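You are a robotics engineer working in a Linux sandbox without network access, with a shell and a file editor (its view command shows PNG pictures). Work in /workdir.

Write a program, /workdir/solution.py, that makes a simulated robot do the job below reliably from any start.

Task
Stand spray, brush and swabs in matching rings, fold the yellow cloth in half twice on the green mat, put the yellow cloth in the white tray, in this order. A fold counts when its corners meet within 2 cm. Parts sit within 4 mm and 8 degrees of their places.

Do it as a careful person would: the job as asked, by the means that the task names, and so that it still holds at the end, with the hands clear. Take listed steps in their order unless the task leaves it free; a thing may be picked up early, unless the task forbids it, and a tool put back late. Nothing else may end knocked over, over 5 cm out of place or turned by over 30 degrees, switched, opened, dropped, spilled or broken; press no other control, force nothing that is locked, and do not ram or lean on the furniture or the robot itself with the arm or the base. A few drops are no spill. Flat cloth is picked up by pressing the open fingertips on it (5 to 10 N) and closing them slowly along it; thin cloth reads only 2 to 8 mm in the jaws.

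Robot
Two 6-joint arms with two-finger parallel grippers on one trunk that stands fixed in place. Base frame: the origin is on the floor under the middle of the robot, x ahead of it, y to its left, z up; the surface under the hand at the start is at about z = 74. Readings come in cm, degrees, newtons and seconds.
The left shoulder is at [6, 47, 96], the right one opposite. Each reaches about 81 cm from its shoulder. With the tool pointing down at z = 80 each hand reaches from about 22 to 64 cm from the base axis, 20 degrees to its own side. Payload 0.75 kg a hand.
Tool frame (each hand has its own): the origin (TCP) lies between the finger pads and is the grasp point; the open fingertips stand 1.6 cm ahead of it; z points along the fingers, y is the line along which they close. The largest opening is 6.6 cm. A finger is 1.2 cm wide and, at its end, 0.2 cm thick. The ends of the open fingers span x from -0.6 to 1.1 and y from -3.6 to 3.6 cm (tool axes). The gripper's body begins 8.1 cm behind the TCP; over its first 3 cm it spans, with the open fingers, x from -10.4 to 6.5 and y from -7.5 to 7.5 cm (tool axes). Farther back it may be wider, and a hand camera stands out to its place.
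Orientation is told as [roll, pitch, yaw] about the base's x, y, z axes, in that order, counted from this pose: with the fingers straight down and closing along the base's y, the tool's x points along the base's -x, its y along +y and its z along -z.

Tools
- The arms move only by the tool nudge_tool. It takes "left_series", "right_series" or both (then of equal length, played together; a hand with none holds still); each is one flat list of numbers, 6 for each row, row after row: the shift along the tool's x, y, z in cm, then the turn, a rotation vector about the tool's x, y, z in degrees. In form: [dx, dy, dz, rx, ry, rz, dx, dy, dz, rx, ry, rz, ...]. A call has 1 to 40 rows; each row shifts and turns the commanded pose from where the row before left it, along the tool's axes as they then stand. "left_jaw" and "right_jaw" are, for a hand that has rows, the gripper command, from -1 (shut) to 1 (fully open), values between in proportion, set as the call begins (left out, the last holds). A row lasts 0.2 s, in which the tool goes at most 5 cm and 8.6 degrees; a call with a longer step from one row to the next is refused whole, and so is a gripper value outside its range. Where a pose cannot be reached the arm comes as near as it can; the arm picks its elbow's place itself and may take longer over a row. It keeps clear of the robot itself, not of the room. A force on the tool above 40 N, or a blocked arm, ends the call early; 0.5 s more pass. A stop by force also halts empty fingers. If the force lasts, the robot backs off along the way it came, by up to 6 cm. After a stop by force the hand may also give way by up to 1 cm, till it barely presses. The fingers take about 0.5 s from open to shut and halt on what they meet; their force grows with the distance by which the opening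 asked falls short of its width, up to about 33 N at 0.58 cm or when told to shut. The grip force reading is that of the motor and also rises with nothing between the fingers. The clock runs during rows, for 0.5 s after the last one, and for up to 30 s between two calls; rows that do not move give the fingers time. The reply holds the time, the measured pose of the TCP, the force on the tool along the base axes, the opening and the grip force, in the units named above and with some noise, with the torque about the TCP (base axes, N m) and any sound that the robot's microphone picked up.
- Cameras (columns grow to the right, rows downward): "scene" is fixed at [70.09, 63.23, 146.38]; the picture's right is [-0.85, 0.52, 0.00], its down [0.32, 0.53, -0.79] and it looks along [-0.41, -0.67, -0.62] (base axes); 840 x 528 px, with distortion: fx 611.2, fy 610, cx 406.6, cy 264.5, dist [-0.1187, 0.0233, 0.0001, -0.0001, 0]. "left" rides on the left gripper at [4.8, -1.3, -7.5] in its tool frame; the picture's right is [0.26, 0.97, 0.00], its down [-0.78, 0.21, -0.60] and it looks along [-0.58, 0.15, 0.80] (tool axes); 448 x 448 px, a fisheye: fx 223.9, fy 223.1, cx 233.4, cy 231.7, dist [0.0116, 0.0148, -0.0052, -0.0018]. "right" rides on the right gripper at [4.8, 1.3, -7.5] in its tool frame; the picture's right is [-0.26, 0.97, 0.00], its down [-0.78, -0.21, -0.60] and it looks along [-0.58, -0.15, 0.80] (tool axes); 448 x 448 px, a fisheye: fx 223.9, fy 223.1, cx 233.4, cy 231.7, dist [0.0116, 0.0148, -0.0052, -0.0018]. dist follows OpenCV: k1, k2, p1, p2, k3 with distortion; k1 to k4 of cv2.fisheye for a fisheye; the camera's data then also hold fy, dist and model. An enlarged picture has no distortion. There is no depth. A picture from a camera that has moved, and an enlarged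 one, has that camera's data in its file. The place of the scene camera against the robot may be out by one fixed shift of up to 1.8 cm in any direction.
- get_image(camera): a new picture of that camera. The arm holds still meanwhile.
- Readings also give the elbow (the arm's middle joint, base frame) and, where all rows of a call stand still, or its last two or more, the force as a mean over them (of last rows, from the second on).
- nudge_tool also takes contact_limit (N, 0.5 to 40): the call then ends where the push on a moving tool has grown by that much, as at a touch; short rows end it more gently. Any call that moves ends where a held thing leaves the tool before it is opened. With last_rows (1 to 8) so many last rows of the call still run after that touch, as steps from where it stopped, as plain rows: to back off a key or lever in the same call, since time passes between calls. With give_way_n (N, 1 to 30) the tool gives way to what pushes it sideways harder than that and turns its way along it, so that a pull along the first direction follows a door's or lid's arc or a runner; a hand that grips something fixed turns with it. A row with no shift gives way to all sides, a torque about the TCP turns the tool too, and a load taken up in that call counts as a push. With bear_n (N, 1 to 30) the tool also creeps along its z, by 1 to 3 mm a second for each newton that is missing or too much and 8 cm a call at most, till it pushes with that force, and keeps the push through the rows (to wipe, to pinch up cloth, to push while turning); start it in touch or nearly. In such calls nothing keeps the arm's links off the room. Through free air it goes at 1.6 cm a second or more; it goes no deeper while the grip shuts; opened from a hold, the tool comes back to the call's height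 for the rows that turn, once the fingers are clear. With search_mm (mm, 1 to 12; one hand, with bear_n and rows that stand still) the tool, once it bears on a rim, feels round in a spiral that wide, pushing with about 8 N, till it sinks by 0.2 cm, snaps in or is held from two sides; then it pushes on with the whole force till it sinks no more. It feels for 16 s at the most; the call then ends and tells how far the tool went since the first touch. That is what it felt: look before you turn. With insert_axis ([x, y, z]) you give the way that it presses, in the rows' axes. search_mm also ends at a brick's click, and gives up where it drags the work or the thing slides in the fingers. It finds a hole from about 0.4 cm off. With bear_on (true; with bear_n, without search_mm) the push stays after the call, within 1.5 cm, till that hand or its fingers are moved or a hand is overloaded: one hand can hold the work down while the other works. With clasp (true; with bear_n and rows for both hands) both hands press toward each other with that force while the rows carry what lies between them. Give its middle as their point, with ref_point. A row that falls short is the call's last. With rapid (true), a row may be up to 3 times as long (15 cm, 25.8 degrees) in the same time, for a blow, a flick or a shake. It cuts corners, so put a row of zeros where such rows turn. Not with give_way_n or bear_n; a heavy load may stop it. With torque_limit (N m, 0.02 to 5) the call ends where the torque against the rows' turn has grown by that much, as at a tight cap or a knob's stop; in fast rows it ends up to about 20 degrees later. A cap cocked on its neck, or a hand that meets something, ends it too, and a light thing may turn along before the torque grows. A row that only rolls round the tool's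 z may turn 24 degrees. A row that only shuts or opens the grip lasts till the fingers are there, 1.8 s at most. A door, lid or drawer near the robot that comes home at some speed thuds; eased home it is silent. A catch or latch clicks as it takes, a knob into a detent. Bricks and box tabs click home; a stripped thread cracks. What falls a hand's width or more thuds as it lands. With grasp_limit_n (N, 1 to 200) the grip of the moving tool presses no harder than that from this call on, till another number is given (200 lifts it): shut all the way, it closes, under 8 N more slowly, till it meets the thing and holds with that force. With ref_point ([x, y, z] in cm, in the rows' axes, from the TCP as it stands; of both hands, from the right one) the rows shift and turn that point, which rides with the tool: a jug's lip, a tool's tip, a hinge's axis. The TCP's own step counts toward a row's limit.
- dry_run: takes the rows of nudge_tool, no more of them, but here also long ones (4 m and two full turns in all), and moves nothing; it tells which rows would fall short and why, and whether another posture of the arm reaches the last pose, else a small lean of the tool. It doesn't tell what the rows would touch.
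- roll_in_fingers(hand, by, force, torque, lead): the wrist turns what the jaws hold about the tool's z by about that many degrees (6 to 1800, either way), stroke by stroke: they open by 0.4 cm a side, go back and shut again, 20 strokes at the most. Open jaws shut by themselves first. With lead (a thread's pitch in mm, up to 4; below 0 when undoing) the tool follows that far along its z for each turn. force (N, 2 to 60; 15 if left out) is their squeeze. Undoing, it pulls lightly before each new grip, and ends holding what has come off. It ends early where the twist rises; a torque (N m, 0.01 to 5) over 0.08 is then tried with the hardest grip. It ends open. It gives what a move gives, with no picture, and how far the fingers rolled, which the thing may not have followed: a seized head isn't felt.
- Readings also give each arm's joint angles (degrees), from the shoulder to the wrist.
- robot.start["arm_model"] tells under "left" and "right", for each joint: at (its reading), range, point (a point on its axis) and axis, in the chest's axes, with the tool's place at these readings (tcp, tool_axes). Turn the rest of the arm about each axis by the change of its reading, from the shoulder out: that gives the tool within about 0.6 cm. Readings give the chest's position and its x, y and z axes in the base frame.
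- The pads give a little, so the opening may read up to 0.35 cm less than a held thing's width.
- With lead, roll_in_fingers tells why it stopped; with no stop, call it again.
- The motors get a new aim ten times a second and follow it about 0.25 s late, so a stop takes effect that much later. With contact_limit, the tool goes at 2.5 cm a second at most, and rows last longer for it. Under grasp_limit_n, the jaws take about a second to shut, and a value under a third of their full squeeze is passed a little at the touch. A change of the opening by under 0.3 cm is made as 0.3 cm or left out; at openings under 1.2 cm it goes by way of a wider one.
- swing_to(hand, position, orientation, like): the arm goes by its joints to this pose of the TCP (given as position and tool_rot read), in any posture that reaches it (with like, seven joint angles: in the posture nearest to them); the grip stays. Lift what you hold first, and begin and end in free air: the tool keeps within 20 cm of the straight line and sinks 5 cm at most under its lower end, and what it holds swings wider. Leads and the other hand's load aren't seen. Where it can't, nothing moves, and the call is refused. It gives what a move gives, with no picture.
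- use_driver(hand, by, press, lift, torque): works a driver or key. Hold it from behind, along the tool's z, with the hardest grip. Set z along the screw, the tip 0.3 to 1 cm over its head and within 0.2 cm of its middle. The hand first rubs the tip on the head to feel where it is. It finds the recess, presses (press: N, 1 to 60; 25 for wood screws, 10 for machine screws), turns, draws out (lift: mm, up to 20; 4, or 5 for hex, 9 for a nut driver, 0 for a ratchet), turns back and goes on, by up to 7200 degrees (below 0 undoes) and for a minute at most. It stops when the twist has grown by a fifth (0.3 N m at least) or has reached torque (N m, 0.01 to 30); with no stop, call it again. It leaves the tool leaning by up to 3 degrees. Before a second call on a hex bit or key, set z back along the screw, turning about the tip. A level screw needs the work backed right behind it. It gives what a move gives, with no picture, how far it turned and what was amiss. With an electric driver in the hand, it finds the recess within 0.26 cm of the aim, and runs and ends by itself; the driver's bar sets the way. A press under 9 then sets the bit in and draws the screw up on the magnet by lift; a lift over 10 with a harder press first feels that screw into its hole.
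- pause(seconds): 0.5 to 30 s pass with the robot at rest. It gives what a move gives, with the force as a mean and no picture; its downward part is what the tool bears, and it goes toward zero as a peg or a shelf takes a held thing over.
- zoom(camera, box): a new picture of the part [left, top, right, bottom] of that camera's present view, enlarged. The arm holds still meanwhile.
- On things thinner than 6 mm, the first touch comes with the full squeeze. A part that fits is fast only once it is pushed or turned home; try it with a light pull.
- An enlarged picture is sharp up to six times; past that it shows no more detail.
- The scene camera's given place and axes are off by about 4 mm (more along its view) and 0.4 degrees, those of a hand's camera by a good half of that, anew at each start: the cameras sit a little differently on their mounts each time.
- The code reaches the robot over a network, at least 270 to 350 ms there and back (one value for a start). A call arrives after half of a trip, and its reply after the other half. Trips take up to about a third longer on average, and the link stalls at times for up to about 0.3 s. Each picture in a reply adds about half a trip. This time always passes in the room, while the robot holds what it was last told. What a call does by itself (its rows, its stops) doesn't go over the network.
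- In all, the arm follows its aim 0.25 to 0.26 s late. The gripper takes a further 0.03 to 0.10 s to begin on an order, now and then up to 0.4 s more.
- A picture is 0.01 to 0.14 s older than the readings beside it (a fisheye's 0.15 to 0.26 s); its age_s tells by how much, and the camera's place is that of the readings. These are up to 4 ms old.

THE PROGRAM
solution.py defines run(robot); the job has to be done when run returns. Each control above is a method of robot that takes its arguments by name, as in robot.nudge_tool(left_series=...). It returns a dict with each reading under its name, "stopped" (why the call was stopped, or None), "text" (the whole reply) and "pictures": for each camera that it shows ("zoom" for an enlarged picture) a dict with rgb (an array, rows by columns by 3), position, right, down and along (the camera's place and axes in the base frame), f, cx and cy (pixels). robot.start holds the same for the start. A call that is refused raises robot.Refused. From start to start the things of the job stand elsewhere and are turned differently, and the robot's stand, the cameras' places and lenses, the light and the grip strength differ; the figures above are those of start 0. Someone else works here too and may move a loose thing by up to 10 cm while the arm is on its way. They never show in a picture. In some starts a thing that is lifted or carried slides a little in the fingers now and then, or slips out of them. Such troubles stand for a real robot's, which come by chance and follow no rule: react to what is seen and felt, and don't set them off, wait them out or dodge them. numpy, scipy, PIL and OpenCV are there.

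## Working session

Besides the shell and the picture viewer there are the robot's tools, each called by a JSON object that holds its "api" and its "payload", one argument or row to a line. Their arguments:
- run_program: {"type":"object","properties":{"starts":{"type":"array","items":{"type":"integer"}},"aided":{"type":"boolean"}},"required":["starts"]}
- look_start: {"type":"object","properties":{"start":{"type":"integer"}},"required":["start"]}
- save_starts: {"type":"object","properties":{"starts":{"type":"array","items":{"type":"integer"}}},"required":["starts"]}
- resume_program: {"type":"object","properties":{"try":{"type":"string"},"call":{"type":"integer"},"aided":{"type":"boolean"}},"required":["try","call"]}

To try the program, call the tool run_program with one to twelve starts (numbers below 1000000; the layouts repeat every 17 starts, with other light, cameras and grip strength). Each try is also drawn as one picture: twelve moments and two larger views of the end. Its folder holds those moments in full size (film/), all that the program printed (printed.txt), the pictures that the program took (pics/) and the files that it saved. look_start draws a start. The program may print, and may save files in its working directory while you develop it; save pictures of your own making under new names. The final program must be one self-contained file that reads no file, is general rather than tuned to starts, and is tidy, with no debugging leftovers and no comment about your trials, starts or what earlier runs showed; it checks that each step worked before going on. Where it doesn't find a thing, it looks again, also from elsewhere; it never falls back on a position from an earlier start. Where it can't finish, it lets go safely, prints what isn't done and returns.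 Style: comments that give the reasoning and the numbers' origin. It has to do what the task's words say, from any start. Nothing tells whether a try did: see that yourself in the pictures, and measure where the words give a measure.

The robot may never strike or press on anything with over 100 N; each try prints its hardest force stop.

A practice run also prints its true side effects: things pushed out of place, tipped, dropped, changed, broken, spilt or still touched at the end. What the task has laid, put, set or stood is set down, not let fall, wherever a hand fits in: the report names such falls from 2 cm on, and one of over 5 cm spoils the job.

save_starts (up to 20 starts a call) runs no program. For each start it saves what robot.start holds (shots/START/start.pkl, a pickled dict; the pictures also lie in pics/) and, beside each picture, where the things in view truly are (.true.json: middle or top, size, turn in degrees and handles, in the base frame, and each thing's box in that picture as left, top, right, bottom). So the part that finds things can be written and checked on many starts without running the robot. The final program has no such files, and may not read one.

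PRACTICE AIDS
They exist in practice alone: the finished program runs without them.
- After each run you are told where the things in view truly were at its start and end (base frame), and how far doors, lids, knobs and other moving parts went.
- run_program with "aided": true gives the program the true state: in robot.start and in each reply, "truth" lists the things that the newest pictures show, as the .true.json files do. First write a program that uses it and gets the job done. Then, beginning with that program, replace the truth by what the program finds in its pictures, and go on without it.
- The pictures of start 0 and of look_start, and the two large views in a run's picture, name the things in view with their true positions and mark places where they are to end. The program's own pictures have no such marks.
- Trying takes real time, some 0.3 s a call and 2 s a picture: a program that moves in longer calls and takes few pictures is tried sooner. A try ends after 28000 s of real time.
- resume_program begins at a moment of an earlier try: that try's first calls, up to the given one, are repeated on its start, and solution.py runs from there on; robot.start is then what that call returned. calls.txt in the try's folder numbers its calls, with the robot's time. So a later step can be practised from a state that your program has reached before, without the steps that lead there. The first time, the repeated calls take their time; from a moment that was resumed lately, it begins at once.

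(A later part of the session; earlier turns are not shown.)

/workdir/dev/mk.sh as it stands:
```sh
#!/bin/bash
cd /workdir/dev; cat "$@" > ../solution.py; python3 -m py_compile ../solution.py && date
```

```bash
cd /workdir; ls; ls src; wc -l src/*.py; cat src/mk.sh; cat src/h_fold.py
```

```text
__pycache__
dev
pics
runs
shots
solution.py
src
start0
summ.py
a_base.py
b_rig.py
c_mat.py
d_solids.py
dbg.py
e_bench.py
f_items.py
g_cloth.py
h_fold.py
mk.sh
old
x_all.py
x_swing.py
z_cloth.py
z_items.py
   168 src/a_base.py
   233 src/b_rig.py
   110 src/c_mat.py
   268 src/d_solids.py
    60 src/dbg.py
   126 src/e_bench.py
   233 src/f_items.py
   255 src/g_cloth.py
   280 src/h_fold.py
   191 src/x_all.py
   156 src/x_swing.py
    12 src/z_cloth.py
    12 src/z_items.py
  2104 total
#!/bin/bash
cd /workdir/src; cat a_base.py dbg.py "$@" > ../solution.py; python3 -m py_compile ../solution.py && date
def CORNERS(rig, look=True):  # dbg
    if look and LOG.truth: rig.look()  # dbg
    return np.array(TRUE('yellow cloth')) if LOG.truth else np.zeros((4, 3))  # dbg
def STACK(rig, tag, a, look=True):  # dbg
    k = CORNERS(rig, look)[[0, 3, 2, 1]]; d = (k - k[0]) @ np.array([a, np.cross(a, UP), UP]).T  # dbg
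    P(tag, 'a', d[1:, 0].round(1), 'b', d[1:, 1].round(1), 'z', d[2:, 2].round(1), 'max %.1f' % max(length(p - q) for p in k for q in k), 'c0', k[0]); return d  # dbg
# ---------------------------------------------------------------- folding the cloth and putting it away

NIP = 4.45           # fingers this far apart gather a ridge that fills the jaws


class Folder(Fingers):
    def run(self):
        self.first_fold()
        self.second_fold()
        self.put_in_tray()

    def see(self, layers):
        """The cloth's outline, from both hands' cameras and the scene camera."""
        bench, rig = self.bench, self.rig
        bench.travel({hand: (bench.mat.middle + [-5 if layers > 1 else -11, 15 * hand.side, 20], tool_axes(0))
                      for hand in rig.hands}, jaws={hand: 0 for hand in rig.hands}, step=4.0)
        self.views = views = [bench.locate(hand) for hand in rig.hands] + [rig.look()]
        outline = cloth_outline(views, bench.mat.middle, MAT_TOP + layers * LAYER)
        if outline is None:
            raise Trouble("the yellow cloth was not found")
        LOG.keep('see', *views); P('SEE', layers, Sheet(outline).size, Sheet(outline).middle[:2], round(bearing(Sheet(outline).away), 1))  # dbg
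        return Sheet(outline)

    # ---- the first fold: hang the cloth over its middle line and lay it down

    def nip_stance(self, hand, corners, rim):
        """The stance across the middle of a side edge, as near to that edge as the things in the tray allow."""
        along = unit(corners[1] - corners[0])
        out = np.cross(UP, along) * hand.side
        middle = corners.mean(0) + along * V['bias'][hand.side < 0]
        for inset in np.arange(1.3, 5, 0.3):
            spot = middle + out * ((rim - middle) @ out - inset) - along * NIP / 2
            t = Touch(hand, at_height(spot, MAT_TOP + LAYER), along, -90 * hand.side)
            room = clearance(t.pose(t.middle(NIP), t.axes), NIP, self.bench.obstacles())
            if room > 1.3:
                break
        P('  stance', hand.name, round(inset, 1), round(room, 1), t.lean)  # dbg
        return t

    def nip(self, hands, sheet):
        """Nip the cloth at its side edges. Returns the touches; None if it doesn't lie where it was seen."""
        sides = [[0, 3] if hand.side > 0 else [1, 2] for hand in hands]
        rims = [sheet.rim(sheet.corners[side].mean(0), sheet.left * hand.side) for hand, side in zip(hands, sides)]
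        views = self.hover([self.nip_stance(hand, sheet.corners[side], rim)
                            for hand, side, rim in zip(hands, sides, rims)], NIP, 7.0, shut=True)
        touches = []
        for hand, side, rim, view in zip(hands, sides, rims, views):
            corners = [outermost(view, sheet.corners[k], sum(sheet.normals[k]), 2.0) for k in side]
            LOG.keep('hover1_' + hand.name, view)  # dbg
            rim = rim_in(view, rim, sheet.left * hand.side, 1.5)
            if rim is None or corners[0] is None or corners[1] is None:
                P('UNSEEN', hand.name, rim, corners); LOG.keep('unseen', view)  # dbg
                return None
            touches.append(self.nip_stance(hand, np.array(corners), rim))
        self.press(touches, NIP, 8)
        self.gather(touches, 8)
        self.lift(touches, 2.0)
        P('NIP', [t.hand.opening for t in touches])  # dbg
        return touches

    def take_by_the_middle(self):
        for _ in range(5):
            sheet = self.see(1)
            touches = self.nip(self.rig.hands, sheet)
            if touches is None:
                continue
            for k, t in enumerate(touches):
                if not t.holds:
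                    touches[k], = self.nip([t.hand], sheet) or [t]
            if all(t.holds for t in touches):
                return touches, sheet
            self.let_go(touches)
        raise Trouble("the cloth could not be picked up")

    def let_go(self, touches):
        self.rig.stay(hands_of(touches), 3, jaws=jaws_of(touches, 2.5))
        self.shift(touches, UP * 6)

    def first_fold(self):
        mat = self.bench.mat
        touches, sheet = self.take_by_the_middle()
        away, left = heading(mat.yaw), heading(mat.yaw + 90)
        start = {t: t.point for t in touches}
        middle, span = sum(start.values()) / 2, level(start[touches[0]] - start[touches[1]])
        yaw = wrap(bearing(left) - bearing(span))
        hang, slack = 13.7, 5.0
        laid = mat.middle - away * 16.5 - left * np.clip(mat.middle[1] - 1, 0, 3) + UP * 0.6
        hung = laid + away * (hang + slack) + UP * (hang + 2)

        def carried(t, x):
            rotation = turn(UP * yaw * x)
            return at_height(middle + (hung - middle) * x + rotation @ span * t.hand.side / 2, hung[2]), rotation @ t.axes

        def lowered(t, x):
            return (hung + level(laid - hung) * x + UP * (laid - hung)[2] * x ** 1.4 + left * length(span) / 2 * t.hand.side,
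                    turn(-left * (20 * x if V['ridge'] == 'roll' else 0)) @ turn(UP * yaw) @ t.axes)

        self.follow(touches, lambda t, x: (at_height(start[t], start[t][2] + x * (hung - start[t])[2]), t.axes),
                    np.linspace(0.2, 1, 5))
        self.follow(touches, carried, np.linspace(0.2, 1, 5), 1.5)
        self.follow(touches, lowered, np.linspace(0, 1, 13)[1:])
        P('LAID', [t.hand.opening for t in touches])  # dbg
        self.let_go(touches)

    def lips_apart(self, sheet, hand, view):
        """How far the top layer's corner lies beyond the bottom one's at this hand's end, and where it lies."""
        k = 3 if hand.side > 0 else 2
        away, out = sheet.normals[k]
        close = self.rig.enlarge(hand, view, [sheet.corners[k] - away - out], 6); LOG.keep('lips_' + hand.name, view, close, guess=sheet.corners[k])
        top = top_corner(close, sheet.corners[k], out, away)
        spine = rim_in(view, sheet.rim(sheet.corners[k] - out * 4 - away * 8, -away), -away, 1.5)
        c = CORNERS(self.rig, False); P('  lips', hand.name, 'true', (np.array([away, sheet.left]) @ (c[k] - c[3 - k])).round(1), 'w', None if top is None or spine is None else round((top - spine) @ away, 2), 'in', None if top is None else round((top - sheet.corners[k]) @ away, 1))  # dbg
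        return (0.0, sheet.corners[k]) if top is None or spine is None else (2 * ((top - spine) @ away - 16.0), top)

    def square_up(self):
        for _ in range(4):
            sheet = self.see(2)
            ends = [(*self.lips_apart(sheet, hand, view), hand) for hand, view in zip(self.rig.hands, self.views)]
            apart, top, hand = max(ends, key=lambda end: abs(end[0]))
            if abs(apart) < 1.4:
                return sheet
            spot = top - sheet.left * hand.side * 3 - sheet.away * (2.5 if apart < 0 else 11.0)
            P('DRAG1', hand.name, round(apart, 1))  # dbg
            self.drag(hand, at_height(spot, MAT_TOP + 2 * LAYER), -sheet.away * apart)
        raise Trouble("the corners of the first fold don't meet")

    # ---- the second fold: turn one half over at its corner, and swing it into place

    def pinch(self, hand, find_rim, rim, out, yaw, depth, layers, roll, force):
        """Pinch all layers at a folded edge: one fingertip pins them, the other sweeps in over the mat."""
        z = MAT_TOP + layers * LAYER * 0.8
        opening = (depth + 1.2) / np.cos(np.radians(roll))
        t = Touch(hand, at_height(rim - out * depth, z), out, yaw, roll)
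        view, = self.hover([t], opening)
        seen = find_rim(view)
        LOG.keep('hover_' + hand.name, view); P('  rim', None if seen is None else (seen - rim)[:2])  # dbg
        if seen is None:
            return None
        t.spot = at_height(seen - out * depth, z)
        self.press([t], opening, force)
        self.sweep([t], opening, 0, force)
        self.lift([t], 1.0)
        P('PINCHED', t.lean, hand.opening, 'd %.1f' % ((seen - t.spot) @ out))  # dbg
        return t if t.holds else None

    def second_fold(self):
        bench, rig = self.bench, self.rig
        watcher, hand = rig.hands
        for _ in range(4):
            sheet = self.square_up()
            a, b = sheet.left, sheet.away
            spine = sheet.rim(sheet.middle, -b)
            ends = [spine + a * ((sheet.rim(spine + b * 4, a * side) - spine) @ a) for side in (1, -1)]
            hinge, out = level(sum(ends) / 2), -unit(a + b)
            if V['ridge'] == 'iron':
                t = Touch(watcher, at_height(ends[0] - a * 1.5 + b * 4.0, MAT_TOP + 0.4), a, 0); self.hover([t], 2.0); self.press([t], 2.0, 3)
                rig.push({watcher: -b * 5.0}, 8, **bearing_down([t], 3)); t.spot = t.point; self.lift([t], 3)
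            bench.travel({watcher: (sheet.corners[3] + [5, 6, 16], tool_axes(0))}, step=4.0, jaws={watcher: 0})
            whole = bench.locate(watcher)
            close = rig.enlarge(watcher, whole, [sheet.corners[3]], 6); LOG.keep('bottom', whole, close); LOG.image(close.rgb, 'b0')
            bottom = outermost(close, sheet.corners[3], a + b, 2.0)
            c = CORNERS(rig, False); P('  bottom', bottom, (bottom - c[0])[:2], (bottom - c[3])[:2])  # dbg

            def corner(view):
                rims = rim_in(view, ends[1] + b * 3.5, -a, 1.5), rim_in(view, ends[1] + a * 3.5, -b, 1.5)
                if rims[0] is None or rims[1] is None:
                    return None
                return rims[0] + b * ((rims[1] - rims[0]) @ b) - out * 0.5

            t = self.pinch(hand, corner, ends[1] - out * 0.5, out, 0, V['d'], 2, 10, 7)
            if t and bottom is not None:
                break
        else:
            raise Trouble("the folded cloth could not be gripped")
        grip, z0, low = level(t.spot), t.point[2], MAT_TOP + 2.3

        def image(angle):
            normal = turn(-UP * angle) @ a
            return grip + normal * (2 * (hinge - grip) @ normal + V['pull'] - (1.0 + V['pull']) * angle / 45)

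        def over(t, x):
            share = (1 - np.cos(np.pi * x)) / 2
            return (grip + (image(45) - grip) * share + UP * (z0 + (low - z0) * share + 6 * np.sin(np.pi * x)),
                    t.rolled(t.roll * (1 - share)))

        def swung(t, angle):
            return image(angle) + UP * (low + V['rise'] * smooth_step((20 - angle) / 14)), turn(UP * (90 - 2 * angle)) @ t.rolled(0)

        frame = np.array([a, b]).T
        def look(tag):
            close = rig.enlarge(watcher, whole, [sheet.corners[3]], 6.5); LOG.keep(tag, close, bottom=bottom); LOG.image(close.rgb, tag)
            top = top_corner(close, bottom - a, a, b); outer = outermost(close, bottom - a * 2 + b * 2.5, a * 0.5 + b, 4.0)
            STACK(rig, tag, a)  # dbg
            P('  top', *[None if x is None else ((x - bottom) @ frame).round(1) for x in (top, outer)], hand.opening)  # dbg
            return top, outer

        self.follow([t], over, np.linspace(0.05, 1, 20))
        self.follow([t], swung, np.linspace(43, V['stop'], 20))
        axes, z = swung(t, V['stop'])[1], swung(t, V['stop'])[0][2]
        for k in range(3):
            top, outer = look('HELD' if k == 0 else 'STEER')
            if top is None:
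                break
            ea, eb = (top - bottom) @ frame - V['goal']
            if np.hypot(ea, eb) < 0.4 or k == 2:
                break
            move = (-b * eb - a * (ea + eb)) * (0.85 if k == 0 else 1); p = t.point; axes = turn(-UP * np.degrees(eb / 16)) @ axes
            rig.move({hand: [t.within_reach(at_height(t.point + move, z), axes)]}, step=0.5, hold=1)
            P('  steer', np.round([move @ a, move @ b, (t.point - p) @ a, (t.point - p) @ b], 1))  # dbg
        rig.move({hand: [t.within_reach(at_height(t.point, MAT_TOP + 1.8), axes)]}, step=0.5)
        self.let_go([t])
        look('FOLD2')

    # ---- into the tray

    def put_in_tray(self):
        bench, rig = self.bench, self.rig
        hand = bench.right
        roll, depth, force = V['T']
        for _ in range(4):
            bench.travel({bench.left: bench.parked(bench.left)}, step=4.0)
            if not any(bench.see_tray(views) for views in bench.overviews(bench.beyond_tray())):
                raise Trouble("the tray was not found")
            sheet = self.see(4)
            bench.travel({bench.left: bench.parked(bench.left)}, step=4.0)
            out = -sheet.left
            reach = sheet.outline @ sheet.away
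            rim = sheet.rim(sheet.middle + sheet.away * ((reach.max() + reach.min()) / 2 - sheet.middle @ sheet.away), out)
            t = self.pinch(hand, lambda view: rim_in(view, rim, out, 2.0), rim, out, 0, depth, 4, roll, force)
            if t:
                break
        else:
            raise Trouble("the folded cloth could not be gripped")
        STACK(rig, 'GRIPPED', -out)  # dbg
        tray = bench.tray
        onward = heading(tray.yaw - 90)
        end = at_height(tray.well + onward * (7.6 - depth), TRAY_FLOOR + 1.0)
        trail = 11
        first, last = level(t.spot - out * trail), level(end - onward * (trail + 5))
        third = length(last - first) / 3
        knots = np.array([first, first + out * third, last - onward * third, last])

        def axes(way, share):
            return (turn(UP * wrap(bearing(way) - bearing(out))) @ turn(np.cross(UP, out) * (roll * (1 - share) + V['LR'] * share))
                    @ tool_axes(t.yaw, t.lean * (1 - share)))

        def drawn(t, x):
            weights = np.array([(1 - x) ** 2, 2 * x * (1 - x), x * x])
            way = unit(weights @ np.diff(knots, axis=0))
            point = weights @ (knots[:3] + x * np.diff(knots, axis=0))
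            return at_height(point + way * trail, MAT_TOP + 3 + (V['HT'] - 3) * smooth_step(x / 0.6)), axes(way, x)

        self.follow([t], drawn, np.linspace(0, 1, 21), 1.0)
        STACK(rig, 'DRAWN', -onward)  # dbg
        self.follow([t], lambda t, x: (end - onward * 5 * (1 - x) + UP * (MAT_TOP + V['HT'] - end[2]) * (1 - x ** 1.4), axes(onward, 1)),
                    np.linspace(0.2, 1, 5), 1.0)
        self.let_go([t])
        STACK(rig, 'TRAY', -onward)  # dbg
        if LOG.truth: P('well', (np.array(LOG.truth['yellow cloth']['centre']) - tray.well)[:2], 'top', LOG.truth['yellow cloth']['top_z'], 'tray moved', (np.array(TRUE('white tray')[0]) - tray.middle)[:2])  # dbg
        a, b = -onward, heading(tray.yaw)
        guess = at_height(tray.well + (a + b) * 8, TRAY_FLOOR + 0.5)
        for k in range(3):
            bench.travel({hand: hand.within_reach((at_height(guess + b * 4 + a * 3, TABLE + 16.5), tool_axes(0)))}, jaws={hand: 0})
            v = bench.locate(hand); z = rig.enlarge(hand, v, [guess - a - b], 6); LOG.image(z.rgb, 'TRAY'); LOG.keep('TRAY', v, z, guess=guess)
            top = top_corner(z, guess, a, b)
            rims = [None if top is None else rim_in(z, top - other * 1.5 + out * 1.5, out, 2.5) for out, other in ((a, b), (b, a))]
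            gaps = [0 if rim is None else (rim - top) @ out for rim, out in zip(rims, (a, b))]
            P('  gaps', top is not None, np.round(gaps, 1))  # dbg
            if gaps[0] < 1.2 or k == 2:
                break
            self.drag(hand, at_height(top - a * 4.5 - b * 3.5, TRAY_FLOOR + 0.7), a * (gaps[0] + 0.3))
            STACK(rig, 'STROKED', a)  # dbg
```

```bash
cd /workdir; cat src/z_cloth.py; cat src/dbg.py; cat dev/c.sh
```

```text
V = dict(bias=((0.25, 0.45), (0.25, -0.4), (0.25, 0.45), (0.25, 1.5), (0.25, 0.45), (-0.7, 0.45))[VAR % 6], d=2.9, stop=3, goal=(-0.3, -0.1), T=((30, 1.6, 4), (40, 1.3, 4))[VAR // 2 % 2], HT=7, LR=(0, -12)[VAR // 4 % 2],
         pull=0.8, rise=(0, 1.0)[VAR // 6 % 2], ridge=('none', 'iron', 'roll')[VAR % 3])
def run(robot):
    robot = LOG.wrap(robot)
    try:
        P('V', *[V[k] for k in ('bias', 'rise', 'ridge', 'T', 'LR')]); bench = Bench(robot); bench.survey()
        any(bench.see_tray(views) for views in bench.overviews(bench.beyond_tray()))
        Folder(bench).run()
    except Exception as e:
        import traceback; P('TROUBLE', traceback.format_exc()[-700:])
    finally:
        LOG.save()
import os as _os, re as _re, pickle as _pickle
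from PIL import Image as _Image
np.set_printoptions(precision=2, suppress=True, linewidth=200)
_m = _re.findall(r'start(\d+)', _os.getcwd())
START = int(_m[0]) if _m else -1
VAR = START // 17
class _Log:
    def __init__(s): s.f = open('out.txt', 'w') if _m else None; s.calls = []; s.n = 0; s.pics = []; s.truth = {}; s.clock = 0; s.ims = []
    def wrap(s, robot):
        log = s
        class W:
            def __getattr__(w, k):
                a = getattr(robot, k)
                if k in ('start', 'Refused'): return a
                def f(**kw):
                    r = a(**kw); log.n += 1; log.clock = r.get('clock', log.clock); log.see(r); return r
                return f
        s.see(robot.start); return W()
    def see(s, r):
        for t in r.get('truth') or []: s.truth[t['name'] + ('_top' if 'top' in t else '')] = t
    def call(s, rig, aims, reply, options):
        s.calls.append(dict(n=s.n, opt=dict(options), stopped=reply['stopped'], clock=reply['clock'], **{h.name: dict(aim=h.aim, read=h.read, joints=reply[h.name + '_joint angles'], slack=h.slack, moved=h in aims, gap=h.opening, F=reply[h.name + '_wrist_force']) for h in rig.hands}))
        extra = [l for l in reply['text'].split('\n') if l and not _re.match('(clock|left_|right_|chest|left joints|right joints|truth)', l)]
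        if extra or reply['stopped']: P('   text:', reply['stopped'], extra)
    def picture(s, rig, hand, view):
        s.pics.append(dict(n=s.n, cam=hand.name if hand else 'scene', off=(hand.shift, hand.rotation, hand.read[0]) if hand else rig.scene_error, pose=hand.pose if hand else None, gap=hand.opening if hand else None))
    drawing = False
    def edges(s, view, points, seen, good, first):
        if first: s.e = []
        s.e.append((view, points, seen, good))
    def draw(s, H):
        s.cov = np.linalg.inv(H)
        if not s.drawing: return
        last = s.e[-len(s.e) // 7:]
        for view in {id(e[0]): e[0] for e in last}.values():
            U = np.concatenate([view.project(e[1]) for e in last if e[0] is view]); S = np.concatenate([e[2] for e in last if e[0] is view]); G = np.concatenate([e[3] for e in last if e[0] is view])
            if not S.any(): continue
            a = np.maximum(U[S].min(0) - 15, 0).astype(int); b = np.minimum(U[S].max(0) + 15, view.size).astype(int); z = 300 / max(b - a)
            m = cv2.resize(view.rgb[a[1]:b[1], a[0]:b[0]], None, fx=z, fy=z, interpolation=cv2.INTER_CUBIC)
            for u, sn, g in zip(U, S, G): cv2.circle(m, tuple(((u - a + .5) * z).astype(int).tolist()), 1, (0, 255, 0) if g else (255, 0, 255) if sn else (255, 255, 0), -1)
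            s.k = getattr(s, 'k', 0) + 1; cv2.putText(m, str(s.n), (2, 12), 0, .45, (255, 255, 0)); s.image(m, '%03d' % s.k)
    def keep(s, tag, *views, **extra):
        if _m: _pickle.dump(dict(views=[{k: v for k, v in w.__dict__.items() if k != 'smooth'} for w in views], truth=s.truth.get('yellow cloth'), **extra), open(f'keep_{s.n:03d}_{tag}.pkl', 'wb'))
    def save(s):
        _pickle.dump(dict(calls=s.calls, pics=s.pics), open('log.pkl', 'wb'))
    def image(s, m, tag=''):
        if _m: _Image.fromarray(m).save(f'dbg_{s.n:03d}_{tag}.png')
        else: s.ims.append(m)
LOG = _Log()
def P(*a): print(f'#{LOG.n} t={LOG.clock:.0f}', *a, file=LOG.f, flush=True)
def SHOW(tag, *hands):
    for h in hands:
        p, R = h.pose; P(tag, h.name[0], p, Rotation.from_matrix(R @ FINGERS_DOWN).as_euler('xyz', degrees=True).round(1), 'gap', h.opening, 'lag', h.aim[0] - h.read[0], 'F', LOG.calls[-1][h.name]['F'])
def TRUE(name):
    t = LOG.truth.get(name); return None if t is None else (t.get('own_corners') or (t.get('centre'), t.get('tilt')))

def SHOWMISS(poses):
    P('  miss', *[x for h, p in poses.items() for x in (h.name[0], p[0] - h.pose[0], turn_vector(p[1] @ h.pose[1].T).round(1))])
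NAMES = dict(spray='screen spray', brush='dust brush', swabs='swab tube')

#!/bin/bash
# usage: c.sh RUN regex [width] -- one line per start
for d in $(ls -d /workdir/runs/$1_start* | sort -t t -k3 -n); do echo "$(basename $d | sed 's/.*start//'): $(grep -E "$2" $d/out.txt | sed -E "s/^#[0-9]+ t=[0-9]+ +//; s/'//g; s/  +/ /g; s/\[ /[/g; s/ \]/]/g; s/np.float64//g; s/left/L/g; s/right/R/g; s/([0-9])\. /\1 /g; s/([0-9])\.\]/\1]/g; s/(^|[ [-])0\./\1./g; ${4:-}" | cut -c1-${3:-170} | tr '\n' '|')"; done
```

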